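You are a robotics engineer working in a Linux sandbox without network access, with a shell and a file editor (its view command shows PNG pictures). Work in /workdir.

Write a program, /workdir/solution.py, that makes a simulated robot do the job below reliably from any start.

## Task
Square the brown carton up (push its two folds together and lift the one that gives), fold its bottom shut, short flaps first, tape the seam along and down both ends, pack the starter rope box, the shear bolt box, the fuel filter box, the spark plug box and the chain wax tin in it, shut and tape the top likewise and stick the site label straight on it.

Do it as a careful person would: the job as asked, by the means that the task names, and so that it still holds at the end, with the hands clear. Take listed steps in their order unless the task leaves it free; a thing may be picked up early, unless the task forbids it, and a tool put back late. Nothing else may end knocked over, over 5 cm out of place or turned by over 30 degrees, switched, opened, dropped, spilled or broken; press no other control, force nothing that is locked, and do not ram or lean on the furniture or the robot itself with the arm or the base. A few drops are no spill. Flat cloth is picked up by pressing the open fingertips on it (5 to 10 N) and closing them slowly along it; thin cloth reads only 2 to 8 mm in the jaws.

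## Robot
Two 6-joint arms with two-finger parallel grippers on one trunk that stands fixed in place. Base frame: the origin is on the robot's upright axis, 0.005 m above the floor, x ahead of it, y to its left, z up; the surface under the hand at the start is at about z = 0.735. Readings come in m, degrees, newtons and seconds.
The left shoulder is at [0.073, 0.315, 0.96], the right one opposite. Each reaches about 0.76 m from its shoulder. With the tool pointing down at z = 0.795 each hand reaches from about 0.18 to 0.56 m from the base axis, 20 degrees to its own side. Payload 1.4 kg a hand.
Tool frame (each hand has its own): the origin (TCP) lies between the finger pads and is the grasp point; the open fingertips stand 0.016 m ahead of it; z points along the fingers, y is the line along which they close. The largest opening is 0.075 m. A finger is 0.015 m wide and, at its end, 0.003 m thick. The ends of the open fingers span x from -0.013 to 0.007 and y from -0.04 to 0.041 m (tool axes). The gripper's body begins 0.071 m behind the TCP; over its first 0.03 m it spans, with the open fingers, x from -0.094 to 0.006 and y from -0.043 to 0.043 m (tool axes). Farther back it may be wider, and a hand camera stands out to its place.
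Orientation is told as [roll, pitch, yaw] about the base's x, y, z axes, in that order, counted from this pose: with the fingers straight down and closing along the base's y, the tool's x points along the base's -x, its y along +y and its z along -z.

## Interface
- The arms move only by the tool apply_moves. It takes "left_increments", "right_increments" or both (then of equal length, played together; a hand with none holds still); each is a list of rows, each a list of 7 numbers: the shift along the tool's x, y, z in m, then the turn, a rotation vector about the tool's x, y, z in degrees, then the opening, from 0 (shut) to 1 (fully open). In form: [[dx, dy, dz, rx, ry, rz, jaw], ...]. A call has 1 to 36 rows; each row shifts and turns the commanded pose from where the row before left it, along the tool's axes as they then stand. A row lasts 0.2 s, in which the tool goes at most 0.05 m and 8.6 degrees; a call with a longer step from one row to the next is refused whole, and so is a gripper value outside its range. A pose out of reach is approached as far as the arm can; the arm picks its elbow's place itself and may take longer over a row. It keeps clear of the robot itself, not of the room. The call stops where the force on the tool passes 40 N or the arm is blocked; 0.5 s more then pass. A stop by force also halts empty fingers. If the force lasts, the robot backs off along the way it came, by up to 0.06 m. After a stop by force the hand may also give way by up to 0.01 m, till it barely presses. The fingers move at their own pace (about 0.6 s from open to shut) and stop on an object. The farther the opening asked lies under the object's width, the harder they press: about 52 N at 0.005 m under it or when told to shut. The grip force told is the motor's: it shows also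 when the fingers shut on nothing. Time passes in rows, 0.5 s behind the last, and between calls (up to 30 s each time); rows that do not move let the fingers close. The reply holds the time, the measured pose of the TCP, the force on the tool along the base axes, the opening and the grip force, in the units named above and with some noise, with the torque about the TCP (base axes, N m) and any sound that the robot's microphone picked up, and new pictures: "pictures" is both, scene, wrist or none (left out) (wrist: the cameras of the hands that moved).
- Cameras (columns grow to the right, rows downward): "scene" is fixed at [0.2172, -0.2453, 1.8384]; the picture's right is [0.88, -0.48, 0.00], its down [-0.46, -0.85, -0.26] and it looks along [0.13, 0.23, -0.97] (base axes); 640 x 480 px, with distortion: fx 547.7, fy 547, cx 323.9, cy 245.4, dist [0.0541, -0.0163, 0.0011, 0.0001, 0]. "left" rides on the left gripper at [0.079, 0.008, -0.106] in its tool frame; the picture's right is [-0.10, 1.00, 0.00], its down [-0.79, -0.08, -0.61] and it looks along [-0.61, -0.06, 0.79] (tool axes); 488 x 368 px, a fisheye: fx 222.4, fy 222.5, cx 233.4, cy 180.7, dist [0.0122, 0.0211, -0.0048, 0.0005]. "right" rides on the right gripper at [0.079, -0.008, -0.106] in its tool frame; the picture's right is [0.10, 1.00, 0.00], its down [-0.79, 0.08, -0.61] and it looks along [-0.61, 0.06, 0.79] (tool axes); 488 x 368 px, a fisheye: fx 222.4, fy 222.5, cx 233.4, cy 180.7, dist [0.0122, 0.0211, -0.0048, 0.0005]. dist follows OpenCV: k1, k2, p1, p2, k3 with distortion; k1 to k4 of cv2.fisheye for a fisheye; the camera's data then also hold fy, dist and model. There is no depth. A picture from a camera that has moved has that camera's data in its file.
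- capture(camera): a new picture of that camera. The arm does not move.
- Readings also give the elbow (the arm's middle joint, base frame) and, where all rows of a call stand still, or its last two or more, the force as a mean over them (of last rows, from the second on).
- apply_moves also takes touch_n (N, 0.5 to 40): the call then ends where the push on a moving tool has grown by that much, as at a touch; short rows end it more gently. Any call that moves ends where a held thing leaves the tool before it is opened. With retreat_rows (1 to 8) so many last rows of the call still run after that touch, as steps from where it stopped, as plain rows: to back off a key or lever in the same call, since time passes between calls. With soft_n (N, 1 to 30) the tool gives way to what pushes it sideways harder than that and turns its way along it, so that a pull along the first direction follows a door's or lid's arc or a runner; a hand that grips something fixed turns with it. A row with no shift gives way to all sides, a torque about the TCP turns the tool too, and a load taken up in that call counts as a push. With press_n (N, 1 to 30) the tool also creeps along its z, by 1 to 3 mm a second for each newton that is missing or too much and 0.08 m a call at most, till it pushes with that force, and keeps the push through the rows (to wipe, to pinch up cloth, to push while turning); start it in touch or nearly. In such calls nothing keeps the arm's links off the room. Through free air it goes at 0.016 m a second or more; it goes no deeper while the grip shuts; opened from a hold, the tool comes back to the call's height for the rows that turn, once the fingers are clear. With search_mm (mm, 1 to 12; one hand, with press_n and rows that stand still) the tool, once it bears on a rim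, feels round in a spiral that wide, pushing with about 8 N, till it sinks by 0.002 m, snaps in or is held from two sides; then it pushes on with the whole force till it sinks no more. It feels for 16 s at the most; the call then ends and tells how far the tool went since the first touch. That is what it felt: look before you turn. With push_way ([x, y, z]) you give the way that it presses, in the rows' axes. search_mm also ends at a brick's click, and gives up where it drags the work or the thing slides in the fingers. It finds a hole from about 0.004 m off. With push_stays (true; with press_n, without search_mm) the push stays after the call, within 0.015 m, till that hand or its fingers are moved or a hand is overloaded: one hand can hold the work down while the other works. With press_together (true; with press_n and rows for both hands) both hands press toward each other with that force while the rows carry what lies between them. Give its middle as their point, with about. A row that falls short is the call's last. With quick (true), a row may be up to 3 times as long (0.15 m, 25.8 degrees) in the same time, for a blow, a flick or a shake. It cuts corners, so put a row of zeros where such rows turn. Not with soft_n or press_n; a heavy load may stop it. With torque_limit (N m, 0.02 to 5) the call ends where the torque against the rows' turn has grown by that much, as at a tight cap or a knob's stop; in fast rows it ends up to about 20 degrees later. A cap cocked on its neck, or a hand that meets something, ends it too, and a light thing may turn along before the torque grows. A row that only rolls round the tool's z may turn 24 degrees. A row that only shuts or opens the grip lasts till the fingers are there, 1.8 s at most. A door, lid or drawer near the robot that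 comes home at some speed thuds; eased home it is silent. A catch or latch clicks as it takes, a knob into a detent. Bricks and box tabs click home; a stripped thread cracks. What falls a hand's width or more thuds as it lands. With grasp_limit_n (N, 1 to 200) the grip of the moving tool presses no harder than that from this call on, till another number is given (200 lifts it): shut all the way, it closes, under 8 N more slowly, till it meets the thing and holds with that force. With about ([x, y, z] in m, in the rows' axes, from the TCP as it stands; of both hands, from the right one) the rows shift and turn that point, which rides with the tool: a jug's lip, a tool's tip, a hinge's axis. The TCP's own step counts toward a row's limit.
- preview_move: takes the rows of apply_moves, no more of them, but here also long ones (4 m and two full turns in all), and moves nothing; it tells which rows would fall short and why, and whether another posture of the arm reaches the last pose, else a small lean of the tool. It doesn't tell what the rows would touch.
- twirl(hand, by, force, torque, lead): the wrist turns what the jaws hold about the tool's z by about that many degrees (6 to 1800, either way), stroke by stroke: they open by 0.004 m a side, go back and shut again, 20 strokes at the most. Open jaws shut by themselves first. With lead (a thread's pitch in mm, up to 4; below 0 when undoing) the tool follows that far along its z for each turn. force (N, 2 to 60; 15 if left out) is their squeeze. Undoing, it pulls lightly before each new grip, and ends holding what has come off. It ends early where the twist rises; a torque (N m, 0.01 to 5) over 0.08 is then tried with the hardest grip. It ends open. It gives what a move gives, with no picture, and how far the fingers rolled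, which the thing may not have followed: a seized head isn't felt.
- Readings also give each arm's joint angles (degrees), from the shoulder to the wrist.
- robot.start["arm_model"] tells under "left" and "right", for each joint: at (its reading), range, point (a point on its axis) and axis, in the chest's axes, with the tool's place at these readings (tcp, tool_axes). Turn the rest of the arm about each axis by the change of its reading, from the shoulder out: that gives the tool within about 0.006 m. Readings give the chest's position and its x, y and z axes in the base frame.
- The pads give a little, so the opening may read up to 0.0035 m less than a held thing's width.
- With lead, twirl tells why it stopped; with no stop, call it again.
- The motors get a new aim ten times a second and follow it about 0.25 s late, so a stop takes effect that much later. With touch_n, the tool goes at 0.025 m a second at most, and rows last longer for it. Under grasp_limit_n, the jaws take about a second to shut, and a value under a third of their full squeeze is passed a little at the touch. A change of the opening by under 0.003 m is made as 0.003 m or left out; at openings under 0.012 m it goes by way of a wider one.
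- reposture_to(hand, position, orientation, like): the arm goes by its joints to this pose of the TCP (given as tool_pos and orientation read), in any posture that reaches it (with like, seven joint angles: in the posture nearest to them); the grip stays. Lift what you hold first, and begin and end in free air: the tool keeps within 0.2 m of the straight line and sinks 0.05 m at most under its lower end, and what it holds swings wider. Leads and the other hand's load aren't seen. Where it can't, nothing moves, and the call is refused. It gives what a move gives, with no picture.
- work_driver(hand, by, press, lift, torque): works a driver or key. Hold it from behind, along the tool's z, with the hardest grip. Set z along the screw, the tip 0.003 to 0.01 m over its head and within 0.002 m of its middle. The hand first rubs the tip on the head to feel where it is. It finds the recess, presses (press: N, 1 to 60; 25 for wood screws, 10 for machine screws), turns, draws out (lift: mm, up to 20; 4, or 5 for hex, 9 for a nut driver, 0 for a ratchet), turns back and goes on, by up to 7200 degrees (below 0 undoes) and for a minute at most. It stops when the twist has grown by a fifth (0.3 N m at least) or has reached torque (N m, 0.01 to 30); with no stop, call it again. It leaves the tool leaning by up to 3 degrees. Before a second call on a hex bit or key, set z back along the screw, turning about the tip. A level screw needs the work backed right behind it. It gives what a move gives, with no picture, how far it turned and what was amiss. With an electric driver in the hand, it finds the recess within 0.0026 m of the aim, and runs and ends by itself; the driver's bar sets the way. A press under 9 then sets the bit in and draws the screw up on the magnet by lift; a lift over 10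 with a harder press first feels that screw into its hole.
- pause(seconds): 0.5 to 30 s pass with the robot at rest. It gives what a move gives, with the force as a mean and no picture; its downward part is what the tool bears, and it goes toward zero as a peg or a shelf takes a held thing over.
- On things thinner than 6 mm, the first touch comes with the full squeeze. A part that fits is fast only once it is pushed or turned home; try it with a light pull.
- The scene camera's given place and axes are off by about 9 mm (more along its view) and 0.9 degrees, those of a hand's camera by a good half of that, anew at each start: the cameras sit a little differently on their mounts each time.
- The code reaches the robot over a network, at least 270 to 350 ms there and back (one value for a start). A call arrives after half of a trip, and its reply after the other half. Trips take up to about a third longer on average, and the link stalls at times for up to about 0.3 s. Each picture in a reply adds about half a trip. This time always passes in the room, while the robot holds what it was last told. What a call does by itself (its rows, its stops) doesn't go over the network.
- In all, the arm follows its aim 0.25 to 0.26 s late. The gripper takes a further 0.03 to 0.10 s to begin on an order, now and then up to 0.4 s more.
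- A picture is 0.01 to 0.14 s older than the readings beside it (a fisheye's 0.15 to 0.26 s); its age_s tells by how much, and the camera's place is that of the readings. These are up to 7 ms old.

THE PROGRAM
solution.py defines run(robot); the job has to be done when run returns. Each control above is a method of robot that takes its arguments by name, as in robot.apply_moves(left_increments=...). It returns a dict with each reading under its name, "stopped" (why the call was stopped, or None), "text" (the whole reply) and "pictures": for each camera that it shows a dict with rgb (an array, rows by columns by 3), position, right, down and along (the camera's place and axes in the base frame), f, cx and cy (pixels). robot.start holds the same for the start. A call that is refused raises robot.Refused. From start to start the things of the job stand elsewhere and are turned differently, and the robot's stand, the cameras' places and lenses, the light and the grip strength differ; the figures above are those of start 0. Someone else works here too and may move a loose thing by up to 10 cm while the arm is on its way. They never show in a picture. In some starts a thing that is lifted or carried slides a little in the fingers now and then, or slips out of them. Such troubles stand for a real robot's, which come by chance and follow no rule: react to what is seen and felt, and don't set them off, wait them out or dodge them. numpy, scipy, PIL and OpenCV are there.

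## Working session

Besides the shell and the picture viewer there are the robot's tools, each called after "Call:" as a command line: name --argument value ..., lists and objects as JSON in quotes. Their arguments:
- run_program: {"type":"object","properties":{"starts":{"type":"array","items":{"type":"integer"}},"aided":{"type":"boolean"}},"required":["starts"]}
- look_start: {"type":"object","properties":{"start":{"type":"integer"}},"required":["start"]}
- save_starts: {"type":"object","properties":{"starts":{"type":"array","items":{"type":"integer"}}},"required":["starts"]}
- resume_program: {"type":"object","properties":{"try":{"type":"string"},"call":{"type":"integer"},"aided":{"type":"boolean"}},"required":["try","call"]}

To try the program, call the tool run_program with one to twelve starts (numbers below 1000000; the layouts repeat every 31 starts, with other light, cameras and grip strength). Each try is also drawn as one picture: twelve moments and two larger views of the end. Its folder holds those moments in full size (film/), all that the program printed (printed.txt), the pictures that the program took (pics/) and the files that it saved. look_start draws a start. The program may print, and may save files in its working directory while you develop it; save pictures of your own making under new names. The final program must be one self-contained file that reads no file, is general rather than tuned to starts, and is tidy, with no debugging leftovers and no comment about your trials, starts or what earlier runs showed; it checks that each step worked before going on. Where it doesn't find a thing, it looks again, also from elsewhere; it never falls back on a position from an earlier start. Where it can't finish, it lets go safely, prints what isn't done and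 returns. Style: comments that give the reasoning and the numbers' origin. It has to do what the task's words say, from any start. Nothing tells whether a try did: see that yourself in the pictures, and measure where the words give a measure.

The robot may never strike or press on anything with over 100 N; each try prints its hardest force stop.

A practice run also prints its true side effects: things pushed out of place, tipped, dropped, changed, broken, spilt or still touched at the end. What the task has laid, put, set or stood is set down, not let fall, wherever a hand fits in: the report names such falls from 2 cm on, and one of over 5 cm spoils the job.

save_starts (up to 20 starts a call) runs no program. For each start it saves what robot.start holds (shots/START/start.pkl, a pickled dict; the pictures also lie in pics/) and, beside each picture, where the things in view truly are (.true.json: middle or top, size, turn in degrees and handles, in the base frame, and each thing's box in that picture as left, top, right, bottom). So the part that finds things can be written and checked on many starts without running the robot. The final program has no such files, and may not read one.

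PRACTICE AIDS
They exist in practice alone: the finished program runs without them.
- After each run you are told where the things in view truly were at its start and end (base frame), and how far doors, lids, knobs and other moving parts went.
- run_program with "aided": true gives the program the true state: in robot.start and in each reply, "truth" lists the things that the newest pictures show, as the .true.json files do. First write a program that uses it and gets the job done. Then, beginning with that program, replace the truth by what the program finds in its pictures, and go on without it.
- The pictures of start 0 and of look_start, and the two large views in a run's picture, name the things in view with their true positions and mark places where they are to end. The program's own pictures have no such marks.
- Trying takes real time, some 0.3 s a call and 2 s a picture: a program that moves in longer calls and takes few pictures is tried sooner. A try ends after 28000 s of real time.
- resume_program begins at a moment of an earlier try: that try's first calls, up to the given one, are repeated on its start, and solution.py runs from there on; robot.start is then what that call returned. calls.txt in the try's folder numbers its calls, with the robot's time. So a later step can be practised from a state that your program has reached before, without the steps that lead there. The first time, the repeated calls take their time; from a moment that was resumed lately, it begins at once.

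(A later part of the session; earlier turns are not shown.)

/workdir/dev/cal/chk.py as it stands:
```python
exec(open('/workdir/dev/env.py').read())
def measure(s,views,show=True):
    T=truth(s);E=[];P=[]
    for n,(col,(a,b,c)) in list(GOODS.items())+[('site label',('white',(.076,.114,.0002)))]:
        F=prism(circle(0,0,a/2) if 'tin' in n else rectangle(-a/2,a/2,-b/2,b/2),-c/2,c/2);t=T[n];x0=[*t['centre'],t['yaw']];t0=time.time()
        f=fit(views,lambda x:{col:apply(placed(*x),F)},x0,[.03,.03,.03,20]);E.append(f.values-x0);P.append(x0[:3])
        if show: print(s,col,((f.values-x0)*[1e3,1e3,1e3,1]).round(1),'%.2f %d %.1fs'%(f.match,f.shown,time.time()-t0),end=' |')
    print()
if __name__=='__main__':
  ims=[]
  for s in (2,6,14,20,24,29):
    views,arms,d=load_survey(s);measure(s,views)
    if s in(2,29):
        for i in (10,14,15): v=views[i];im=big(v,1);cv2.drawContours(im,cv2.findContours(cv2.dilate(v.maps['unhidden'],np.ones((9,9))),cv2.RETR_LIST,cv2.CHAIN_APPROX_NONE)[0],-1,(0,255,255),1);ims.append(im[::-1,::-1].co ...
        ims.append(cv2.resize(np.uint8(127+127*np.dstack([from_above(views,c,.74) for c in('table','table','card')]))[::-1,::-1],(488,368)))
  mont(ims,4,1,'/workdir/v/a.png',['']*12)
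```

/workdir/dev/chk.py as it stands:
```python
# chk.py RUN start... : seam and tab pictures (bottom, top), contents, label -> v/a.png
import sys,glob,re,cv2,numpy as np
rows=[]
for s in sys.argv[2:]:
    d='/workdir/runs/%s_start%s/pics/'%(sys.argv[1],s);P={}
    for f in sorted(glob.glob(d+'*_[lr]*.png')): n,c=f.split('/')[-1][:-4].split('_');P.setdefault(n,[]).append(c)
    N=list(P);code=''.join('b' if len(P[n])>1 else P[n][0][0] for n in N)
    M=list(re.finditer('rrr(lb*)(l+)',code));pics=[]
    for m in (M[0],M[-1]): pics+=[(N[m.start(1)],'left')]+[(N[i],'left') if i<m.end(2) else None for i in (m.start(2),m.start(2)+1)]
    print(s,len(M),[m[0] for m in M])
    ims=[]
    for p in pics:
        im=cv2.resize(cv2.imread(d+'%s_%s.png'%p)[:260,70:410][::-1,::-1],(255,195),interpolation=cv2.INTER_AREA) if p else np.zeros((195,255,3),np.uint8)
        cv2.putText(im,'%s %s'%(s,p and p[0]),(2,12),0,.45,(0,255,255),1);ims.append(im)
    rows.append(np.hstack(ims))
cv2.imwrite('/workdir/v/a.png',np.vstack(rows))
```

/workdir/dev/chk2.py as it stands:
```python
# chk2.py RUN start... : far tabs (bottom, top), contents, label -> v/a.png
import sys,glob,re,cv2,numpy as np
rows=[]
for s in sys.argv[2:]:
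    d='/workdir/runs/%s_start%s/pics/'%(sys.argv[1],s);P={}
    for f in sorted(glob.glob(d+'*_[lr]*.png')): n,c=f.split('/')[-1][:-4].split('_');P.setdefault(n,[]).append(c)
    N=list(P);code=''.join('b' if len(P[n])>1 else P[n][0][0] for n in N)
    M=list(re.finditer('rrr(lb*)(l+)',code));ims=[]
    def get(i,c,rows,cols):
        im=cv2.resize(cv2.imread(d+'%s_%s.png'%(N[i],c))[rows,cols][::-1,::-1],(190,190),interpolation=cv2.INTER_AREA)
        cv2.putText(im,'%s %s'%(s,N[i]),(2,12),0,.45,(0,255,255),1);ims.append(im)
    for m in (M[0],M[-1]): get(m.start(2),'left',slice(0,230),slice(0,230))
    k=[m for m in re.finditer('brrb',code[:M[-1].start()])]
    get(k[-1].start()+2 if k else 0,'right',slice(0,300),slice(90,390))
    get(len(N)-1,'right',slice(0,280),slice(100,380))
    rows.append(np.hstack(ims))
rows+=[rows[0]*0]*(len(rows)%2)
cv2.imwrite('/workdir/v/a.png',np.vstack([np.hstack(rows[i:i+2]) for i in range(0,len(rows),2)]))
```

```bash
cd /workdir && cat src/g_bench.py && cat src/z_run.py
```

```text
# ---------------------------------------------------------------- looking and finding ways

# Paths, grasps and places are offered as (cost, option) pairs. A cost is a mere preference, told as
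# the clearance in metres that is worth giving up to avoid that option.
AMPLE = 0.015  # more clearance than this is no better: a hand gets within about 5 mm of its aim
Choice = namedtuple("Choice", "score room option")


def clearance(arm, path, blocks):
    frames = arm.links(arm.joints_for(np.array([aim.pose for aim in path]))[0])
    return distance_to(blocks, arm_balls(frames, arm.gap, arm.load)).min()


def room(arm, path, blocks, load=None):
    """The least clearance along a path of aims; a degree from a joint's stop counts as 1.5 mm.
    Only the fingers and what they hold may touch the table."""
    q, margin = arm.joints_for(np.array([aim.pose for aim in path]))
    if margin.min() < 0:
        return -1.0
    frames = arm.links(q)
    gap = max(arm.gap if aim.gap is None else aim.gap for aim in path)
    spare = min(0.0015 * margin.min(), (body_balls(frames) @ [0, 0, 1, -1]).min() + 0.005,
                distance_to(blocks, arm_balls(frames, gap, load or arm.load)).min())
    # For a push the hand is sent farther than it gets, and the robot refuses that near its chest.
    sent = [at + GIVE * arm.torques(links, apply(aim.pose, aim.at), aim.force)
            for at, links, aim in zip(q, frames, path) if spare > 0 and norm(aim.force) > 6]
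    return min(spare, distance_to(CHEST, body_balls(arm.links(sent))).min()) if sent else spare


def rate(options, room_for):
    """Of (cost, option) pairs, the one with the most room beyond its cost."""
    chosen = Choice(-1.0, -1.0, None)
    for cost, option in sorted(options, key=lambda pair: pair[0]):
        if AMPLE - cost <= chosen.score:
            break
        spare = min(room_for(option), AMPLE)
        if spare > 0 and spare - cost > chosen.score:
            chosen = Choice(spare - cost, spare, option)
    return chosen


def needed(option, what):
    if option is None:
        raise Failed(f"there is no room to {what}")
    return option


def choose(options, room_for, what):
    return needed(rate(options, room_for).option, what)


def best_path(arm, options, blocks, load=None):
    return rate(options, lambda path: room(arm, path, blocks, load)).option


def best_room(arm, options, blocks, load=None):
    return rate(options, lambda path: room(arm, path, blocks, load)).room


def choose_path(arm, options, blocks, what):
    return needed(best_path(arm, options, blocks), what)


def swept_by(arm, path, load=None):
    return [each for aim in path for each in
            arm_blocks(arm.links(arm.joints_for(aim.pose)[0]), aim.gap or 0, load or arm.load)]


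def carried(change, path):
    """A path that has gone along with a thing's change of pose."""
    return [aim._replace(pose=change @ aim.pose, force=change[:3, :3] @ aim.force) for aim in path]


class Bench(Rig):
    """The robot at its table, with all that lies on it."""

    def __init__(self, robot):
        super().__init__(robot)
        self.table = None
        self.leaflet = Thing("leaflet", "white", LEAFLET_SHEET, LEAFLET_BOXES, range(-30, 31, 10))
        self.carton = Carton()
        self.gun = Gun()
        self.label = Thing("label", "white", LABEL_SHEET, FEEDER_BOXES, range(-60, 61, 10),
                           FEEDER_HEIGHT)
        self.label_place = None  # on the carton's top, once it is laid
        self.goods = [Good(name, *looks) for name, looks in GOODS.items()]
        self.things = [self.leaflet, self.carton, self.gun, self.label, *self.goods]
        self.loose = [*self.goods, self.gun]
        for thing in self.things:  # the leaflet stands behind them all
            thing.neighbours = [other for other in self.things[1:] if other is not thing]
        self.dice = np.random.default_rng(0)

    def obstacles(self, *but):
        return CHEST + [each for thing in self.things if thing not in but for each in thing.blocks()]

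    def fixtures(self):
        """What has to stay where it is."""
        return self.obstacles(self.carton, *self.loose)

    def other(self, arm):
        return self.arms[arm is self.left]

    def other_arm(self, arm, aim=None):
        """The other arm, where it is or at an aim, with the distance that the robot keeps from it."""
        return [(at, half + 0.015) for at, half in swept_by(self.other(arm), [aim or self.other(arm).aim])]

    def on_table(self, points):
        """How far points are inside the table's rim."""
        inside = np.asarray(points)[..., :2] - self.table[:2, 3]
        return (TABLE_HALF - np.abs(inside @ self.table[:2, :2])).min(-1)

    def route(self, arm, goal, blocks, berth=0.03):
        """Joint angles that lead to an aim round the blocks: the shortest way through poses
        scattered above the straight one, of which only as many legs are checked as need be."""
        gap = max(arm.gap, goal.gap or 0)
        ends = np.array([arm.aim.pose, goal.pose])
        q = arm.joints_for(ends)[0]
        near = q[0] + (q[1] - q[0]) * self.dice.uniform(-0.1, 1.1, (300, 1)) + self.dice.normal(0, 12, (300, 6))
        near[:, 1:3] -= self.dice.uniform(0, 30, (300, 2))  # shoulder and elbow raise the hand
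        near = np.vstack([near, *(q - lift * np.eye(6)[1] for lift in (10, 20, 30))])
        exits = [*np.outer((0.04, 0.08, 0.14, 0.2), Z), *itertools.product((-0.04, 0, 0.04), (-0.04, 0.04), [0.04])]
        nodes, margin = arm.joints_for(np.vstack([*(shift(*way) @ ends for way in exits), arm.links(near)[:, -1]]))
        nodes = np.vstack([q, nodes[margin > 6]])

        def free_space(joints):
            table = block(-2, 2, -2, 2, -1, 0)
            return distance_to([*blocks, table], arm_balls(arm.links(joints), gap, arm.load))

        # A swing gives things a wide berth, except near its ends where they are closer.
        spare = free_space(q)

        def clear(joints):
            least = np.minimum(spare - 0.003 + berth / 60 * norm(joints[:, None] - q), berth).min(1)
            return free_space(joints) >= least

        nodes = nodes[clear(nodes)]
        cost, checked = norm((nodes[:, None] - nodes) * SWEEP) + 10, set()
        while len(checked) < 300:
            before, chain = dijkstra(cost, indices=0, return_predecessors=True)[1], [1]
            while chain[0] > 0:
                chain.insert(0, before[chain[0]])
            if chain[0] < 0:
                break
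            legs = [leg for leg in zip(chain, chain[1:]) if leg not in checked]
            if not legs:
                return nodes[chain[1:]]
            a, b = legs[0]
            checked.add((a, b))
            if not clear(np.linspace(nodes[a], nodes[b], int(cost[a, b] / 4))).all():
                cost[a, b] = cost[b, a] = np.inf
        if berth > 0.008:
            return self.route(arm, goal, blocks, 0.75 * berth)
        raise Failed(f"the {arm.name} arm finds no free way")

    def travel(self, goals):
        """Take arms through free air to their aims: together if they stay apart, else in turn."""
        for arm, goal in goals.items():
            if goal.gap is not None:
                if arm.load.thing:
                    raise Failed(f"the {arm.name} hand is not free")
                arm.aim = arm.aim._replace(gap=goal.gap)
        if len(goals) == 2:
            ways = eased({arm: self.route(arm, goals[arm], self.obstacles()) for arm in goals})
            left, right = (arm.links(ways[arm]) for arm in self.arms)
            if all(distance_to(arm_blocks(a, OPENING, self.left.load),
                               arm_balls(b, OPENING, self.right.load)) > 0.04
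                   for a, b in zip(left, right)):
                self.swing(ways)
                return
        for arm in sorted(goals, key=lambda arm: -room(arm, [goals[arm]], self.other_arm(arm))):
            self.swing(eased({arm: self.route(arm, goals[arm], self.obstacles() + self.other_arm(arm))}))

    def withdraw(self):
        """Take hands that touch something back into free air; off a flap they draw back lengthwise."""
        for arm in self.arms:
            ways = [((back + up + 2 * out) / 100,
                     [Aim(shift(0, out * arm.side, up) @ arm.pose @ shift(z=-back) @ turn(Y, -pitch))])
                    for back, up, pitch in ((0, 0, 0), (0, 0.06, 0), (0.06, 0, 0), (0.05, 0.04, 0),
                                            (0.05, 0.1, 10), (0.05, 0.15, 20)) for out in (0, 0.05)]
            on_flap = not arm.load.blocks and arm.gap > arm.aim.gap + 0.0015
            path = (best_path(arm, ways[4 * on_flap:], self.obstacles() + self.other_arm(arm))
                    or best_path(arm, ways[2 + 2 * on_flap:], CHEST) or ways[0][1])
            with contextlib.suppress(Failed):  # then it stays as far as it has got
                if on_flap:
                    self.move({arm: [Aim(arm.pose, max(arm.gap, 0.03))]}, rest=2)
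                self.move({arm: path}, speed=0.06)

    def free_arms(self):
        return [arm for arm in self.arms if not arm.load.blocks]

    def viewpoint(self, arm, point, distance, blocks, aside=0.0):
        """A pose from which a hand's camera, on its own side of a point, looks down at it."""
        way = np.degrees(np.arctan2(*(point - arm.shoulder[:3, 3])[1::-1])) - arm.side * (15 + aside)
        options = []
        for yaw, pitch, further in itertools.product(range(-40, 41, 20), (-10, 5, 20, 35, 50),
                                                     (1, 0.8, 1.2, 1.5)):
            # The middle of what the fingers leave of the picture is 20 degrees off their line.
            pose = (hand(point, way + yaw, pitch) @ turn(Y, -20) @ shift(z=-distance * further)
                    @ turn(Y, 20) @ shift(*FINGERTIP - arm.mount[:3, 3]))
            options.append(((abs(yaw) + abs(pitch - 25)) / 4000 + abs(further - 1) / 50, Aim(pose)))
        return rate(options, lambda aim: room(arm, [aim], blocks) - 0.015).option

    def views_of(self, point, arms, distance=0.36, aside=0.0):
        goals = {}
        for arm in arms:
            # An arm that stays, or whose pose is chosen already, is in the way of this one.
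            beside = self.other_arm(arm, *goals.values()) if goals or len(arms) == 1 else []
            goals[arm] = self.viewpoint(arm, point, distance, self.obstacles() + beside, aside) or arm.aim
        self.travel(goals)
        return self.look(arms)

    def approach(self, paths, watched=False):
        """Bring hands to the start of their paths. An idle arm that is in the way or is to watch
        goes first, if it can to where it sees the carton."""
        for arm, path in paths.items():
            idle, swept = self.other(arm), swept_by(arm, path)
            if idle not in paths and (watched or clearance(idle, [idle.aim], swept) < 0.05):
                blocks = self.obstacles() + self.other_arm(idle) + [(at, half + 0.05) for at, half in swept]
                aims = (self.viewpoint(idle, point, 0.36, blocks, 15)
                        for point in np.linspace(self.carton.body[:3, 3], [0.5, 0.45 * idle.side, 0], 4))
                self.travel({idle: next(filter(None, aims), idle.aim)})
        self.travel({arm: path[0] for arm, path in paths.items()})

    def free_for(self, thing):
        """The cells of the ground plan on which to look for a thing: the gun and the leaflet have
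        the colours of several others."""
        cells = np.dstack([GROUND, np.zeros(GROUND.shape) + 0.01])[:, :, None]
        alike = [each for other in (self.gun, self.leaflet) if other is not thing
                 for each in other.blocks()]
        borne = distance_to(self.label.blocks(), cells) < 0.02 if thing.floor else self.on_table(GROUND) > -0.03
        return borne & (distance_to(alike, cells) > 0)

    def seen_in(self, thing, views):
        """Whether the views show a thing, where it was or elsewhere; its pose is then set."""
        return (thing.pose is not None and thing.refit(views)
                or thing.accept(thing.best_fit(views, self.free_for(thing))))

    def find(self, thing, views=()):
        """Locate a thing in the views at hand; failing that, look at it, and then all round."""
        if views and self.seen_in(thing, views):
            return
        self.withdraw()
        arms = self.free_arms()
        if thing.pose is not None:
            middle = apply(thing.pose, thing.faces.mean((0, 1)))
            nearest = min(arms, key=lambda arm: norm(arm.shoulder[:3, 3] - middle))
            for distance, aside in ((0.38, 0), (0.45, -25)):
                views = self.views_of(middle, arms if thing is self.carton else [nearest], distance, aside)
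                if self.seen_in(thing, views):
                    return
        views = []
        for arm in arms:
            for x, y in ((0.45, 0.05), (0.6, 0.3), (0.55, 0.55), (0.35, 0.45)):
                views += self.views_of(np.array([x, y * arm.side, 0]), [arm], 0.4, -15)
        if not self.seen_in(thing, views):
            raise Failed(f"the {thing.name} is nowhere to be seen")

    def reach_for(self, thing, plan):
        """Bring hands to the start of the paths that plan() gives, and return these paths as they
        have to run for where the thing is seen from there: it may have been moved meanwhile."""
        for _ in range(4):
            paths, before = plan(), thing.pose
            self.approach(paths, thing is self.carton)
            views = self.look(self.arms if thing is self.carton else list(paths))
            in_sight = thing.refit(views)
            if not in_sight:
                self.find(thing, views)
            if about_the_same(before, thing.pose):
                paths = {arm: carried(thing.pose @ inv(before), path) for arm, path in paths.items()}
                if not in_sight:
                    self.approach(paths)
                return paths
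            if norm(change_of(before, thing.pose)[:3]) > 0.03:
                break
        raise Failed(f"the {thing.name} is not where the hands expect it")

    def reach_for_carton(self, options, what, arms=None):
        """The same at the carton, for each hand by the best of its options(arm)."""
        return self.reach_for(self.carton, lambda: {
            arm: choose_path(arm, options(arm), self.obstacles(self.carton), what) for arm in arms or self.arms})

    def recognise(self, *states):
        """Look at the carton afresh, and tell which of some likenesses it has: the first, if in doubt."""
        carton = self.carton
        carton.become(states[0])
        views = self.views_of(carton.body[:3, 3], self.free_arms())
        fits = [state.best_fit(views, self.free_for(carton)) for state in states]
        best = np.argmax([found.match - 0.02 * k for k, found in enumerate(fits)])
        LOG('  became', *[found.match for found in fits])
        carton.become(states[best])
        if fits[best].match > 0.45:
            carton.take(fits[best].values)
        self.find(carton, views)
        return best

    def survey(self):
        """Look all round, calibrate arms and cameras, and find the table and all that is on it."""
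        views = []
        for q in SURVEY:
            self.swing(eased({arm: [q] for arm in self.arms}), gap=0)
            views += self.look()
        points = calibrate(views, self.arms)
        for arm in self.arms:
            arm.grey = balance([view for view in views if view.arm is arm])
        _, x, y, yaw = likely_places(from_above(views, "table", 0), TABLE_TOP, range(-24, 25, 3))[0]
        top = fit(views, lambda v: {"table": apply(nudge(v), TABLE_TOP)}, [x, y, 0, 0, 0, yaw],
                  [0.05, 0.05, 0.01, 1, 1, 3], FROM_AFAR)
        if top.match < 0.4:
            raise Failed("the table's rim is not to be seen")
        self.table = placed(*top.values[:2], 0, top.values[5])
        for arm in self.arms:
            arm.shoulder = self.table @ inv(nudge(top.values)) @ arm.shoulder
            arm.aim = arm.aim._replace(pose=arm.pose)
        for view in views:
            view.place()
        # Nothing on the table but the leaflet is higher than the feeder.
        high = points[(self.on_table(points) > 0) & (np.abs(points[:, 2] - 0.18) < 0.09)]
        self.leaflet.pose = placed(*np.median(high, axis=0)[:2], 0, yaw) @ shift(-0.09, -0.02)
        for _ in range(3):
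            self.leaflet.take(self.leaflet.fit_at(views, *self.leaflet.pose[:2, 3],
                                                  yaw_of(self.leaflet.pose)).values)
        for thing in [thing for thing in self.things[1:] if not self.seen_in(thing, views)]:
            self.find(thing)
        for thing in self.loose:
            thing.arm = self.left if (inv(self.table) @ thing.pose)[1, 3] > 0 else self.right
        self.gun.arm = self.right


# ---------------------------------------------------------------- the job

def stand_up(bench):
    if not bench.carton.stands:
        if bench.carton.corner < SQUARE_ENOUGH - 7:  # when it is carried it loses a few degrees
            square_up(bench)
        tip_over(bench, CROSSWISE, later=flap_needs(bench, FLAP + HEIGHT, True))


def fold_long_flaps(bench, last):
    """At a spot that suits the taping too, and if it can what comes after that."""
    height = bench.carton.top[2, 3]
    bring(bench, LENGTHWISE, taping_needs(bench, height) + flap_needs(bench, height, False),
          label_needs(bench, height) if last else tipping_needs(bench, bench.carton.at(np.eye(4)).shut()),
          bench.gun.blocks_at_home() * last, 1.3 * MOVE_COST)
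    fold_flaps(bench)


def turn_over(bench):
    carton = bench.carton
    if carton.taped and carton.stands:
        bring(bench, LENGTHWISE, tipping_needs(bench, carton.at(np.eye(4))))
        tip_over(bench, LENGTHWISE)
    if not carton.stands:
        tip_over(bench, LENGTHWISE)


def stand_clear(bench):
    for thing in filter(None, [arm.load.thing for arm in bench.arms]):
        put(bench, thing, [(-AMPLE, thing.home), *parking_places(bench, thing)])
    bench.travel({arm: Aim(arm.links(SURVEY[2])[-1], 0.03) for arm in bench.arms})


STEPS = [("look round", Bench.survey),
         ("square the carton up", square_up),
         ("stand it on end", stand_up),
         ("fold the bottom's short flaps", fold_short_flaps),
         ("fold the bottom's long flaps", fold_long_flaps, False),
         ("tape the bottom", tape_seam),
         ("lay the tape gun down", lay_gun_down, True),
         ("turn the carton over", turn_over),
         *((f"pack the {name}", lambda bench, k: pack(bench, bench.goods[k]), k) for k, name in enumerate(GOODS)),
         ("fold the top's short flaps", fold_short_flaps),
         ("fold the top's long flaps", fold_long_flaps, True),
         ("tape the top", tape_seam),
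         ("put the tape gun back", lay_gun_down, False),
         ("lay the label on", lay_label),
         ("press it down", press_label),
         ("take the hands away", stand_clear)]


def run(robot):
    bench = Bench(robot)
    for k, (_, step, *arguments) in enumerate(STEPS):
        try:
            persist(step, bench, *arguments)
        except Exception as trouble:  # whatever it is, the hands must not be left holding things
            print(f"Giving up, since {trouble}. Not done:", "; ".join(name for name, *_ in STEPS[k:]))
            with contextlib.suppress(Failed):
                stand_clear(bench)
            return
```

```bash
cd /workdir && cat src/b_motion.py && ls runs/187*270* && tail -40 runs/187*270*/calls.txt | cut -c1-220; cat runs/187*270*/printed.txt
```

```text
# ---------------------------------------------------------------- moving the arms

# The joints give like springs (degrees per N m, from 80 and 10 N m per radian), and friction makes
# them trail their command by TRAIL. Unseen by the motors, the links bend by a further 7 % of that
# give and the gears have a little play. All this is fed forward, so that a hand gets to where it
# is sent and pushes there with the force that is asked.
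GIVE = np.degrees(1 / np.array([80, 80, 80, 10, 10, 10]))
TRAIL = np.array([0.2, 0.68, 0.6, 0.46, 0.41, 0.37])
BEND, PLAY = 0.07 * GIVE, 0.12
SWEEP = np.array([1.7, 1.7, 1.4, 1, 1, 1])  # how far a degree of each joint moves the hand
NO_FORCE = np.zeros(3)
FINGERTIP = TIP * Z

# Where a hand is to go: the tool's pose, the jaws' gap (None keeps it), the force that it is to
# exert there and the point of the tool frame that exerts it.
Aim = namedtuple("Aim", "pose gap force at", defaults=(None, NO_FORCE, FINGERTIP))
# What a hand carries: its weight, and its centre of mass, pose and shape in the tool frame. If it
# droops, the hand is still that far from its place when the load first touches the table.
Load = namedtuple("Load", "thing weight centre seat blocks balls droop",
                  defaults=(None, 0.0, FINGERTIP, None, (), np.zeros((0, 4)), np.zeros(3)))


class Arm(Chain):
    """One arm: what it was last told, what it reads, and how its readings are off."""

    def __init__(self, name, reply):
        super().__init__(SIDES[name], 0.74)  # good to a centimetre; the survey measures it
        self.name = name
        self.zero_error = np.zeros(6)
        self.heading = np.zeros(6)  # the way each joint last went, from -1 to 1
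        self.load = Load()
        self.read(reply)
        self.command, self.astray = self.read_pose, False  # astray: the command is only a guess
        self.mount = inv(self.read_pose) @ camera_pose(reply["pictures"][name])
        self.aim = Aim(self.links(self.read_joints)[-1], OPENING)
        self.grey = None  # the table's colour in this hand's camera
        self.motor_aim = self.read_joints

    def read(self, reply):
        self.read_pose = shift(*reply[self.name + "_tool_pos"])
        turned = Rotation.from_euler("xyz", reply[self.name + "_orientation"], degrees=True)
        self.read_pose[:3, :3] = turned.as_matrix() * [-1, 1, -1]
        self.read_joints = np.delete(reply[self.name + "_joint angles"], 2)
        self.gap = reply[self.name + "_finger_gap"]

    def strain(self, q, aim):
        """The joint torques from load and push, and the joints' unread bending with them."""
        frames = self.links(q)
        outer = (self.torques(frames, apply(frames[-1], aim.at), -aim.force)
                 + self.torques(frames, apply(frames[-1], self.load.centre), -self.load.weight * Z))
        total = outer + self.own_weight(frames)
        # The play is taken up the way the torque goes; an unloaded link lags behind its motor.
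        return outer, BEND * total + PLAY * np.tanh(total * GIVE * 9 - self.heading * 2)

    @property
    def joints(self):
        q = self.read_joints + self.zero_error
        return q + self.strain(q, self.aim)[1]

    @property
    def pose(self):
        return self.links(self.joints)[-1]

    @property
    def tip(self):
        return apply(self.pose, FINGERTIP)

    @property
    def miss(self):
        """How far the point that it works with is from its aim."""
        return apply(self.pose, self.aim.at) - apply(self.aim.pose, self.aim.at)

    def command_for(self, aim):
        """The pose, as the robot reads poses, to which it has to be sent to reach an aim."""
        q, margin = self.joints_for(aim.pose)
        if margin < -4:  # more than any zero error could make up for
            raise Failed(f"the {self.name} hand cannot reach that far")
        outer, bent = self.strain(q, aim)
        q = q - self.zero_error - GIVE * outer
        self.heading = np.clip(self.heading + (q - self.motor_aim) / 0.12, -1, 1)
        self.motor_aim = q
        # The elbow is kept a little bent: stretched, it could go over to the other side.
        q = np.clip(q - bent + TRAIL * self.heading, JOINT_LOW + [1, 1, 18, 1, 1, 1], JOINT_HIGH - 1)
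        return Chain(self.side).links(q)[-1]

    def increment(self, command, gap):
        row = [*change_of(self.command, command).tolist(), float(gap / OPENING)]
        self.command, self.aim = command, self.aim._replace(gap=gap)
        return row

    def stopped_among(self, gaps):
        """The jaws keep to the row at which a call has ended, and not to its last one."""
        reached = [gap for gap in gaps if gap < self.gap + 0.003]
        self.aim = self.aim._replace(gap=max(reached, default=min(gaps)))


def off(aim, way, force=NO_FORCE):
    """An aim moved some way; it pushes only if a force is given."""
    return Aim(shift(*way) @ aim.pose, aim.gap, force, aim.at)


def touching(frame, place, attitude, point=FINGERTIP, force=NO_FORCE, gap=0.0):
    """The aim that puts a point of the fingers at a place, all told in a frame."""
    return Aim(frame @ shift(*place - apply(attitude, point)) @ attitude, gap, frame[:3, :3] @ force,
               np.array(point))


def blend(a, b, share):
    """An aim part of the way from a to b; b's point of action goes along a straight line."""
    at = shift(*b.at)
    return Aim(between(a.pose @ at, b.pose @ at, share) @ inv(at), a.gap if b.gap is None else b.gap,
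               a.force + (b.force - a.force) * share, b.at)


def rows_needed(a, b, step, swing):
    change = change_of(a, b)
    return int(max(norm(change[:3]) / step, norm(change[3:]) / swing) + 0.999)


def in_step(paths, speed, rest):
    """Each arm's aims along its path, in rows of 0.2 s; a turn counts as a shift 0.2 m from its
    axis, and a force builds up by 2 N a row at most."""
    ways = {arm: [arm.aim] for arm in paths}
    for k in range(max(map(len, paths.values())) + rest):
        legs = [(ways[arm][-1], path[min(k, len(path) - 1)]) for arm, path in paths.items()]
        count = max(max(rows_needed(a.pose, b.pose, 0.2 * speed, np.degrees(speed)),
                        int(norm(b.force - a.force) / 2), 1) for a, b in legs)
        for way, (a, b) in zip(ways.values(), legs):
            way += [blend(a, b, (n + 1) / count) for n in range(count)]
    return {arm: way[1:] for arm, way in ways.items()}


def within_limits(rows):
    """Rows of (command, gap) for each arm, cut up where they pass the robot's 0.05 m or 8.6 degrees."""
    short, last = [], {arm: (arm.command, None) for arm in rows[0]}
    for row in rows:
        parts = max(1, *(rows_needed(last[arm][0], row[arm][0], 0.049, 8.5) for arm in row))
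        short += [{arm: (between(last[arm][0], command, (n + 1) / parts), gap)
                   for arm, (command, gap) in row.items()} for n in range(parts)]
        last = row
    return short


def eased(routes):
    """Joint angles, row by row, along lines from each arm's aim through its route: 9 degrees a row,
    with four rows to gather speed and as many to lose it, so that no load is shaken loose."""
    routes = {arm: np.array([arm.joints_for(arm.aim.pose)[0], *route]) for arm, route in routes.items()}
    along = {arm: np.r_[0, np.cumsum(norm(np.diff(route, axis=0) * SWEEP))]
             for arm, route in routes.items()}
    count = int(max(way[-1] for way in along.values()) / 9) + 4
    shares = np.cumsum(np.minimum(np.minimum(np.arange(count) + 1, count - np.arange(count)), 4))
    return {arm: np.transpose([np.interp(shares / shares[-1] * along[arm][-1], along[arm], column)
                               for column in route.T]) for arm, route in routes.items()}


class Rig:
    """The robot with both its arms."""

    def __init__(self, robot):
        self.robot = robot
        self.left, self.right = self.arms = [Arm(name, robot.start) for name in SIDES]

    def call(self, control, **arguments):
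        try:
            reply = getattr(self.robot, control)(**arguments)
        except self.robot.Refused as refusal:
            raise Failed(f"{control} was refused: {refusal}") from refusal
        for arm in self.arms:
            arm.read(reply)
        return reply

    def move(self, paths, speed=0.12, rest=0, **options):
        """Take arms through their lists of aims, in step with each other, and then stand still
        for some rows. Returns the last reply, with all that was heard on the way."""
        ways, heard = in_step(paths, speed, rest), ""
        rows = within_limits([{arm: (arm.command_for(aim), aim.gap) for arm, aim in zip(ways, aims)}
                              for aims in zip(*ways.values())])
        for first in range(0, len(rows), 36):  # the most that a call takes
            part = {arm.name + "_increments": [arm.increment(*row[arm]) for row in rows[first:first + 36]]
                    for arm in paths}
            reply = self.call("apply_moves", **part, **options)
            heard += str(reply.get("heard") or "")
            if reply["stopped"] or any("out of reach" in key for key in reply):
                for arm in paths:
                    arm.stopped_among([row[arm][1] for row in rows])
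                self.lose_track(self.arms)
                raise Failed(f"a move ended early ({reply['stopped'] or 'out of reach'})")
        for arm, way in ways.items():
            arm.aim = way[-1]
        return dict(reply, heard=heard)

    def lose_track(self, arms):
        """After a broken-off call both hands' commands are unknown; going to the pose as read sets
        one. Near the other arm the robot may refuse that."""
        for arm in arms:
            arm.command, arm.astray = arm.read_pose, True
            angles = Rotation.from_matrix(arm.command[:3, :3] * [-1, 1, -1]).as_euler("xyz", degrees=True)
            with contextlib.suppress(Failed):
                self.call("reposture_to", hand=arm.name, position=arm.command[:3, 3].tolist(),
                          orientation=angles.tolist())
                arm.astray = False
            arm.aim = Aim(arm.pose, arm.aim.gap)

    def shut(self, arm, grip):
        """Shut the jaws with some force; the reply may come while they still creep."""
        for _ in range(5):
            before = arm.gap
            self.move({arm: [arm.aim._replace(gap=0)]}, grasp_limit_n=grip)
            if before - arm.gap < 0.001:
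                return

    def swing(self, ways, gap=None):
        """Take arms through joint angles, one set of them a row."""
        paths = {arm: [Aim(pose, gap) for pose in arm.links(way)[:, -1]] for arm, way in ways.items()}
        self.lose_track([arm for arm in ways if arm.astray])
        self.move(paths, speed=0.5)
        if astray := [arm for arm in ways if arm.astray]:
            self.lose_track(astray)
            self.move({arm: paths[arm][-1:] for arm in astray})

    def look(self, arms=None):
        """New views from the hands' cameras. A picture is up to 0.26 s old and the arm trails by
        as much again, so the arms first stand still."""
        arms = arms or self.arms
        reply = self.move({arm: [arm.aim] for arm in arms}, pictures="wrist")
        return [View(reply["pictures"][arm.name], arm, self.arms) for arm in arms]
calls.txt
film
film.png
pics
printed.txt
solution.py
322 1057.3 s apply_moves
323 1058.3 s apply_moves
324 1062.4 s apply_moves
325 1063.4 s apply_moves
326 1069.8 s apply_moves
327 1070.9 s apply_moves
328 1076.1 s apply_moves
329 1078.3 s apply_moves
330 1080.8 s apply_moves
331 1081.8 s apply_moves
332 1088.0 s apply_moves
333 1089.0 s apply_moves
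334 1094.7 s apply_moves
335 1095.7 s apply_moves
336 1096.9 s apply_moves
337 1099.5 s apply_moves
338 1101.0 s apply_moves
339 1102.1 s apply_moves
340 1103.9 s apply_moves
341 1105.5 s apply_moves
342 1108.3 s apply_moves
343 1109.3 s apply_moves
344 1113.0 s apply_moves
345 1114.0 s apply_moves
346 1118.8 s apply_moves
347 1120.0 s apply_moves
348 1121.0 s apply_moves
349 1122.2 s apply_moves
350 1123.2 s apply_moves
351 1124.4 s apply_moves
352 1125.4 s apply_moves
353 1130.8 s apply_moves
354 1131.8 s apply_moves
355 1133.6 s apply_moves
356 1134.7 s apply_moves
357 1135.8 s apply_moves
358 1136.9 s apply_moves
359 1138.0 s apply_moves
360 1139.0 s apply_moves
361 1145.5 s apply_moves
Once more, since a move ended early (stopped in row 11 (right hand): the held thing left the tool; the commanded pose is now the measured one).
Once more, since the shear bolt box is not where the hands expect it.
Once more, since the left hand cannot reach that far.
Once more, since there is no room to lay the label.
Once more, since there is no room to lay the label.
Once more, since there is no room to lay the label.
Once more, since there is no room to lay the label.
Giving up, since there is no room to lay the label. Not done: lay the label on; press it down; take the hands away
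```

```bash
cd /workdir && cat src/j_spots.py; cat dev/mk.py
```

```text
# ---------------------------------------------------------------- moving the carton

# Each piece of work wants the carton at a spot of its own: with its long side pointing away from
# the robot, or across. A need is an arm's choice of paths for that work, in the carton's frame.
LENGTHWISE, CROSSWISE = 0, -90
Need = namedtuple("Need", "arm options load", defaults=(Load(),))
ENOUGH = 0.008  # clearance that covers a hand's usual miss
MOVE_COST = 0.01  # so much more room is worth moving the carton for


def turned_to(pose, yaw, period=180):
    """Of the poses that differ by half turns, or by quarter turns, the one nearest to a yaw."""
    return pose @ turn(Z, period * round((yaw - yaw_of(pose)) / period))


def ahead(pose):
    return turned_to(pose, 0, 90)


def options_at(spot, need):
    return [(cost, carried(spot, path)) for cost, path in need.options]


def room_at(spot, needs, blocks):
    spare = AMPLE
    for need in needs:
        if spare > 0:
            spare = min(spare, best_room(need.arm, options_at(spot, need), blocks, need.load))
    return spare


def score_at(spot, need, blocks):
    """The room for a need, less what the path costs that gives it."""
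    return rate(options_at(spot, need), lambda path: room(need.arm, path, blocks)).score


def with_later(spare, spot, later, blocks):
    """Needs that could be met elsewhere count only once there is enough room for the others."""
    return min(spare, max(room_at(spot, later, blocks), 0) + ENOUGH) if spare > ENOUGH else spare


def make_way(bench, keep_out, spot=np.eye(4), needs=(), things=None):
    """Put aside the loose things that lie in some blocks or leave no room for some needs."""
    staying = bench.fixtures()
    swept = [each for need in needs for each in swept_by(
        need.arm, best_path(need.arm, options_at(spot, need), staying, need.load) or [], need.load)]
    least = min(room_at(spot, needs, staying), ENOUGH)
    for thing in bench.loose if things is None else things:
        if thing.pose is None:
            continue
        if (distance_to(keep_out, balls_on(thing.blocks())) < ENOUGH
                or room_at(spot, needs, staying + thing.blocks()) < least):
            LOG('  park', thing.name)
            persist(put, bench, thing, parking_places(bench, thing, keep_out + swept))
        staying += thing.blocks()


def hull(carton, pose, margin):
    at, half = block(*carton.boxes[0], pose)
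    return at, half + margin


def standing_room(bench, carton, poses, keep_free=(), overhang=0.02):
    """The room round the carton at each of some poses; it may overhang the table by a little."""
    around = moved(np.array(poses), balls_on([block(*carton.boxes[0])]))
    return np.minimum(distance_to([*bench.fixtures(), *keep_free], around) - 0.005,
                      bench.on_table(around).min(1) + overhang)


def spots_for(bench, carton, yaw, keep_free=()):
    """Where the carton can stand. A spot costs more the farther off and the tighter it is, and for
    each loose thing that lies there."""
    spots = np.array([placed(x, y, 0, yaw + turned) for x in np.arange(0.28, 0.57, 0.02)
                      for y in np.arange(-0.3, 0.31, 0.025) for turned in range(-36, 37, 6)])
    spare = standing_room(bench, carton, spots, keep_free)
    spots, spare = spots[spare > 0.005], spare[spare > 0.005]
    costs = (np.maximum(AMPLE - spare, 0) + norm((spots - carton.pose)[:, :3, 3]) / 60
             + np.abs(wrap(yaw_of(spots) - yaw)) / 3e4)
    for thing in bench.loose:
        if thing.pose is not None:
            apart = distance_to([hull(carton, np.eye(4), 0.05)], moved(inv(spots), balls_on(thing.blocks())))
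            costs += (0.004 if thing is bench.gun else 0.002) * (apart < 0)
    return list(zip(costs, spots))


def pinch_flap(bench, arm, path, grip):
    """Go to a path's second aim and shut the jaws on a flap there. Returns the rest of the path."""
    bench.move({arm: path[:2]}, speed=0.08)
    DBG('astride')
    bench.shut(arm, grip)
    DBG('pinched')
    if not 0.001 < arm.gap < path[1].gap - 0.025:
        bench.move({arm: [path[1]] * 3 + path[:1]}, speed=0.08)
        raise Failed("the fingers missed the flap")
    return path[2:]


def rolling(carton, goal, angles, shares):
    """The carton's frames as it is tipped over its far lower edge and drawn part way to a goal."""
    start = ahead(carton.pose)
    far = apply(inv(start) @ carton.pose, carton.faces)[..., 0].max()
    edges = start @ shift(far), goal @ shift(-carton.body[2, 3])
    return np.array([between(*edges, share) @ turn(Y, angle) @ shift(-far) for angle, share in zip(angles, shares)])


def raising_paths(carton, goal, arm):
    """A hand pinches the lying carton's upper flap and swings it up. It cannot come in level, so
    its jaws grip lightly, and close as the flap turns in line with them. Until then it presses the
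    lower edge on the table, or the carton would whip round and out of the jaws."""
    rim = shift(-HEIGHT / 2 - FLAP, -SHORT / 2 * cos(carton.corner), 2 * carton.body[2, 3] - CARD / 2)
    angles = np.array([0, 0, 0, 0, 10, 20, 32, 45, 57, 68, 79, 90, 90, 90, 90, 90, 90])
    gaps = np.array([1, 1, *[0] * 11, 1, 1, 1, 1])
    for dip, in_line in ((20, 20), (32, 20), (44, 20), (55, 32)):
        askew = dip * np.maximum(1 - angles / in_line, 0)
        across = 0.026 * sin(askew) / cos(askew)  # how much of the opening the flap takes up
        rolled = rolling(carton, goal, angles, np.interp(angles, [in_line, 75], [0, 1])) @ rim
        presses = rolled[:, :3, :3] @ [2, 0, -2.3] * ((angles > 0) & (angles <= in_line))[:, None]
        rolled[0] = rolled[0] @ shift(-0.04)
        rolled[2:-5, 2, 3] += 0.004
        rolled[-1, 2, 3] += 0.055
        frames = rolled @ turn(Y, askew - 90) @ np.array([shift(width / 2) for width in across])
        for pitch, along in itertools.product((25, 40, 10, 50), (0, 0.035, -0.035)):
            yield (dip - 20) / 4000 + abs(pitch - 25) / 1e4 + abs(along) / 20, list(map(
                Aim, frames @ hand([0, along, -0.026], -90 * arm.side, pitch), gaps * (across + 0.037), presses))


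def pinching_needs(bench, carton, frame):
    """How either hand begins to raise the lying carton, told in some frame."""
    return [Need(arm, [(cost, carried(inv(frame), path[:7]))
                       for cost, path in raising_paths(carton, ahead(carton.pose), arm)]) for arm in bench.arms]


def astride(hinge, arm, place, push, pitch, lean, gap):
    """Open jaws that push inward and down with the outer pad; the fingers' shells would slip."""
    return touching(hinge, place * [1, arm.side, 1], turn(X, -arm.side * lean) @ hand(0 * Z, 0, pitch),
                    [0.006, arm.side * gap / 2, TIP], [0, -arm.side * push[0], -push[1]], gap)


def clasping_paths(frames, arm, width=SHORT):
    """Both hands hold the carton between their outer pads, just under its upper edges, and take the
    point between them through some frames. Under a squeeze of 9 N the soft wrists would buckle."""
    # How far the pads are out and up from where they hold, and the squeeze.
    closing = [(0.012, 0.06, 0), (0.012, 0, 0), (0, 0, 0)]
    stages = [*((frames[0], *stage) for stage in closing), *((frame, 0, 0, 5) for frame in frames),
              *((frames[-1], *stage) for stage in closing[::-1])]
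    for pitch, lean in itertools.product((15, 28, 3, 40), (48, 57)):
        yield abs(pitch - 15) / 1e4 + (lean - 48) / 3000, [
            astride(frame, arm, np.array([0, width / 2 + CARD + out, up]), (squeeze, -0.1 * squeeze),
                    pitch, lean, OPENING) for frame, out, up, squeeze in stages]


def tipping_paths(carton, goal, arm):
    """Lifted by its near upper corner, the standing carton swings under that by its own weight.
    It is then let down over the edge that is lowest."""
    corner = np.array([-LONG / 2 - CARD + 0.022, 0, carton.top[2, 3] + CARD - 0.022])
    start, edge = ahead(carton.pose) @ shift(*corner), goal @ shift(-carton.body[2, 3])
    return clasping_paths([start, start, *(
        edge @ shift(*apply(turn(Y, angle), corner - (LONG / 2 + CARD) * X) + lift * Z)
        for angle, lift in ((54, 0.004), (63, 0.002), (72, 0), (81, 0), (90, -0.002), (90, -0.002)))], arm)


def tipping_needs(bench, carton, goal=None):
    """What each hand has to do to tip the carton, about where it is or toward a goal."""
    paths_for = tipping_paths if carton.stands else raising_paths
    return [Need(arm, list(paths_for(carton, ahead(carton.pose if goal is None else goal), arm)))
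            for arm in bench.arms]


def tip_over(bench, yaw, later=()):
    """Roll the carton a quarter turn away from the robot: both hands lay it down, one raises it."""
    carton, blocks = bench.carton, bench.fixtures()
    tipped = carton.tipped(ahead(carton.pose))
    raising = tipping_needs(bench, tipped.at(np.eye(4)))

    def needs_for(spot, arms):
        return [need for need in tipping_needs(bench, carton, spot) if need.arm in arms]

    def room_for(plan):
        spare = room_at(np.eye(4), needs_for(*plan), blocks)
        if spare > 0 and carton.stands:
            return min(spare, max(room_at(plan[0], [need], blocks) for need in raising))
        return with_later(spare, plan[0], later, blocks)

    teams = [(0, bench.arms)] if carton.stands else [
        (AMPLE - score, [need.arm]) for need in pinching_needs(bench, carton, np.eye(4))
        for score in [score_at(np.eye(4), need, blocks)] if score > -0.002]
    spots = [(cost + abs(change[5]) / 1e4, spot) for cost, spot in spots_for(bench, tipped, yaw)
             for change in [change_of(ahead(carton.pose), ahead(spot))]
             if norm(change[:2]) < 0.16 and abs(change[5]) < 25]
    plans = [(cost + extra, (spot, arms)) for cost, spot in spots for extra, arms in teams]
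    plan = rate(plans, room_for).option
    if not plan and not carton.stands:
        make_raisable(bench)
    spot, arms = needed(plan, "tip the carton")
    LOG('  tip', spot[:2, 3], int(yaw_of(spot)), [arm.name for arm in arms], room_for((spot, arms)))
    make_way(bench, [hull(carton, carton.pose, 0), hull(tipped, spot, 0.025)], needs=needs_for(spot, arms))
    paths = bench.reach_for_carton(lambda arm: needs_for(spot, [arm])[0].options, "tip the carton", arms)
    if not carton.stands:
        paths = {arm: pinch_flap(bench, arm, path, 10) for arm, path in paths.items()}
    try:
        bench.move(paths, speed=0.07)
    except Failed as trouble:
        print(f"While tipping the carton, {trouble}.")
        recover(bench)
    if bench.recognise(carton.tipped(ahead(spot)), carton.at(carton.pose)) > 0:
        raise Failed("the carton did not tip over")


def way_to(bench, goal):
    """Poses that lead the standing carton to a goal, if need be in a bow round what is fixed."""
    carton, shares = bench.carton, np.linspace(0, 1, 9)
    straight = [between(carton.pose, goal, share) for share in shares]
    ways = [(np.hypot(x, y) / 20, [shift(x * sin(180 * share), y * sin(180 * share)) @ pose
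                                   for share, pose in zip(shares, straight)])
            for x, y in itertools.product((0, -0.025, 0.025, -0.05, 0.05), repeat=2)]
    return rate(ways, lambda way: standing_room(bench, carton, way[1:], overhang=0.07).min() + 0.005).option


def turning_paths(tops, sides):
    """A hand pinches an upright long flap and takes the carton's top through some poses."""
    for side, along, back, pitch in itertools.product(sides, (0, 0.03, -0.03), (0, 180), (25, 10, 40)):
        grasp = hand([along, side * (SHORT + CARD) / 2, 0.04], back, pitch)
        first, last = tops[0] @ grasp, tops[-1] @ grasp
        yield abs(along) / 20 + abs(pitch - 25) / 1e4, [
            Aim(shift(z=0.09) @ first, 0.04), Aim(first, 0.04),
            *(Aim(shift(z=0.004) @ top @ grasp, 0) for top in tops),
            Aim(last, 0), *[Aim(last, 0.04)] * 3, Aim(shift(z=0.08) @ last, 0.04)]


def drag_toward(bench, goal, sides):
    """Take the standing carton by a long flap, as far toward a goal as one grasp will go."""
    carton = bench.carton
    ways = list(filter(None, (way_to(bench, goal @ turn(Z, half)) for half in (0, 180))))

    def best(blocks):
        options = [(cost + abs(change_of(way[0], way[-1])[5]) / 1e4 + extra, (arm, path, way[:count]))
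                   for way in ways for count, extra in ((9, 0), (7, 0.01), (5, 0.011), (3, 0.02))
                   for cost, path in turning_paths([pose @ shift(z=carton.top[2, 3])
                                                    for pose in [carton.pose, *way[1:count]]], sides)
                   for arm in bench.free_arms()]
        return choose(options, lambda option: room(*option[:2], blocks), "turn the carton")

    arm, path, way = best(bench.fixtures())
    ways = [way]
    make_way(bench, [hull(carton, pose, 0.01) for pose in way[1:]] + [hull(carton, goal, 0.02)])
    (arm, path), = bench.reach_for(carton, lambda: dict([best(bench.obstacles(carton))[:2]])).items()
    rest = pinch_flap(bench, arm, path, 30)
    try:
        bench.move({arm: rest}, speed=0.08)
    finally:
        carton.pose = upright(arm.pose @ inv(path[1].pose) @ carton.pose)
    bench.find(carton, bench.look())


def carrying_paths(carton, poses, arm):
    """By its upper edges, however it rests; an open tube may lean to one side."""
    middle = shift(0, -carton.is_tube * SHORT / 2 * cos(carton.corner),
                   carton.top[2, 3] - 0.014 if carton.stands else 2 * carton.body[2, 3] - 0.018)
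    return clasping_paths([ahead(pose) @ middle for pose in poses], arm, LONG if carton.is_tube else SHORT)


def lift_to(bench, goal):
    """With no upright long flap to take it by, both hands carry the carton."""
    carton = bench.carton
    way = needed(way_to(bench, turned_to(goal, yaw_of(carton.pose))), "carry the carton")
    make_way(bench, [hull(carton, pose, 0.015) for pose in way[1:]])
    bench.move(bench.reach_for_carton(lambda arm: carrying_paths(carton, [carton.pose, *way[1:]], arm),
                                      "carry the carton"), speed=0.06)
    carton.pose = way[-1]
    bench.find(carton, bench.look())


def make_raisable(bench):
    """Carry the lying carton to where a hand can raise it. Turned far, it would slip from the pads."""
    carton, blocks = bench.carton, bench.fixtures()
    askew = inv(ahead(carton.pose)) @ carton.pose
    raising = tipping_needs(bench, carton.at(askew))

    def room_for(pose):
        spare = min(best_room(arm, carrying_paths(carton, [pose], arm), blocks) for arm in bench.arms)
        return min(spare, max(score_at(ahead(pose), need, blocks) for need in raising)) if spare > 0 else spare

    spots = [(cost + abs(change_of(carton.pose, spot)[5]) / 3000, spot)
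             for cost, spot in spots_for(bench, carton, yaw_of(askew))]
    lift_to(bench, choose(spots, room_for, "raise the carton"))


def bring(bench, yaw, needs, later=(), keep_free=(), at_cost=1.0):
    """Get the standing carton to a spot that suits some needs, and if it can later ones too.
    It takes up blocks that are to be kept free only at some cost."""
    carton, blocks = bench.carton, bench.fixtures()
    terms = (0, keep_free), (at_cost, ())

    def room_for(spot, least=0.0):
        spare = room_at(spot, needs, blocks)
        return with_later(spare, spot, later, blocks) if spare > least else 0.0

    for moves in range(6):
        here = turned_to(carton.pose, yaw)
        # A spot that the carton has all but reached, and that still will not do, is too tight.
        spots = [(cost + extra + MOVE_COST * (1 + moves / 2 + moves * about_the_same(here, spot)), spot)
                 for extra, free in terms for cost, spot in spots_for(bench, carton, yaw, free)]
        if abs(wrap(yaw_of(here) - yaw)) < 42:
            spots += [(extra, here) for extra, free in terms if standing_room(bench, carton, [here], free)[0] > -0.005]
        # At first it is worth any cost to have room for the 5 mm by which a spot may be missed.
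        spot = rate(spots, lambda spot: room_for(spot, 0.005 / (1 + moves))).option
        if spot is None:
            spot = choose(spots, room_for, "work at the carton")
        LOG('  spot', spot[:2, 3], int(yaw_of(spot)), room_for(spot), 'here' if spot is here else '')
        if spot is here:
            return make_way(bench, [], here, needs)
        for thing in filter(None, [arm.load.thing for arm in bench.arms]):
            put(bench, thing, parking_places(bench, thing, [hull(carton, spot, 0.03)]))
        sides = [side for side in (1, -1) if carton.flaps[1 + side] < 25]
        if sides:
            drag_toward(bench, spot, sides)
        else:
            lift_to(bench, spot)
    raise Failed("the carton does not get to where the hands can work at it")
# mk.py [from=RUN_startS:STEP] [stop=K] [dbg=N] [x=extra.py]  -> solution.py (dev build)
import sys,glob,pickle
A=dict(a.split('=') for a in sys.argv[1:]);C={k:int(v) for k,v in A.items() if k in('stop','dbg','split')}
if 'cams' in A: C['cams']=A['cams']
if 'from' in A:
    r,k=A['from'].split(':');r,s=r.split('_');d=glob.glob('/workdir/runs/%03d_start%s'%(int(r),s))[0];C['src']=d+('/fail.pkl' if k=='f' else '/state%02d.pkl'%int(k));C['first']=int(A.get('first',k))
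    print('resume',d.split('/')[-1],pickle.load(open(C['src'],'rb'))[1]['n'])
s=''.join(open(f).read() for f in sorted(glob.glob('/workdir/src/*.py')))+'\nCFG=%r\n'%C+open('/workdir/dev/freeze.py').read()+open('/workdir/dev/hook.py').read()+(open(A['x']).read() if 'x' in A else '')
compile(s,'solution.py','exec');open('/workdir/solution.py','w').write(s)
```

```bash
cd /workdir && python3 dev/chk2.py 187 263 267 268 270 271 273 274 277 279 282 283 285 && cp v/a.png v/b.png && python3 dev/chk.py 187 263 267 268 271 273 274 && cp v/a.png v/c.png && python3 dev/chk.py 187 270 277 279 282 283 285
```

```text
263 2 ['rrrlll', 'rrrlll']
267 2 ['rrrlll', 'rrrlll']
268 2 ['rrrlll', 'rrrlll']
271 2 ['rrrlll', 'rrrlll']
273 2 ['rrrlll', 'rrrlll']
274 2 ['rrrlll', 'rrrlll']
270 2 ['rrrlll', 'rrrlll']
277 2 ['rrrlll', 'rrrlll']
279 2 ['rrrlll', 'rrrlll']
282 2 ['rrrlll', 'rrrlll']
283 2 ['rrrlll', 'rrrlll']
285 2 ['rrrlll', 'rrrlll']
```

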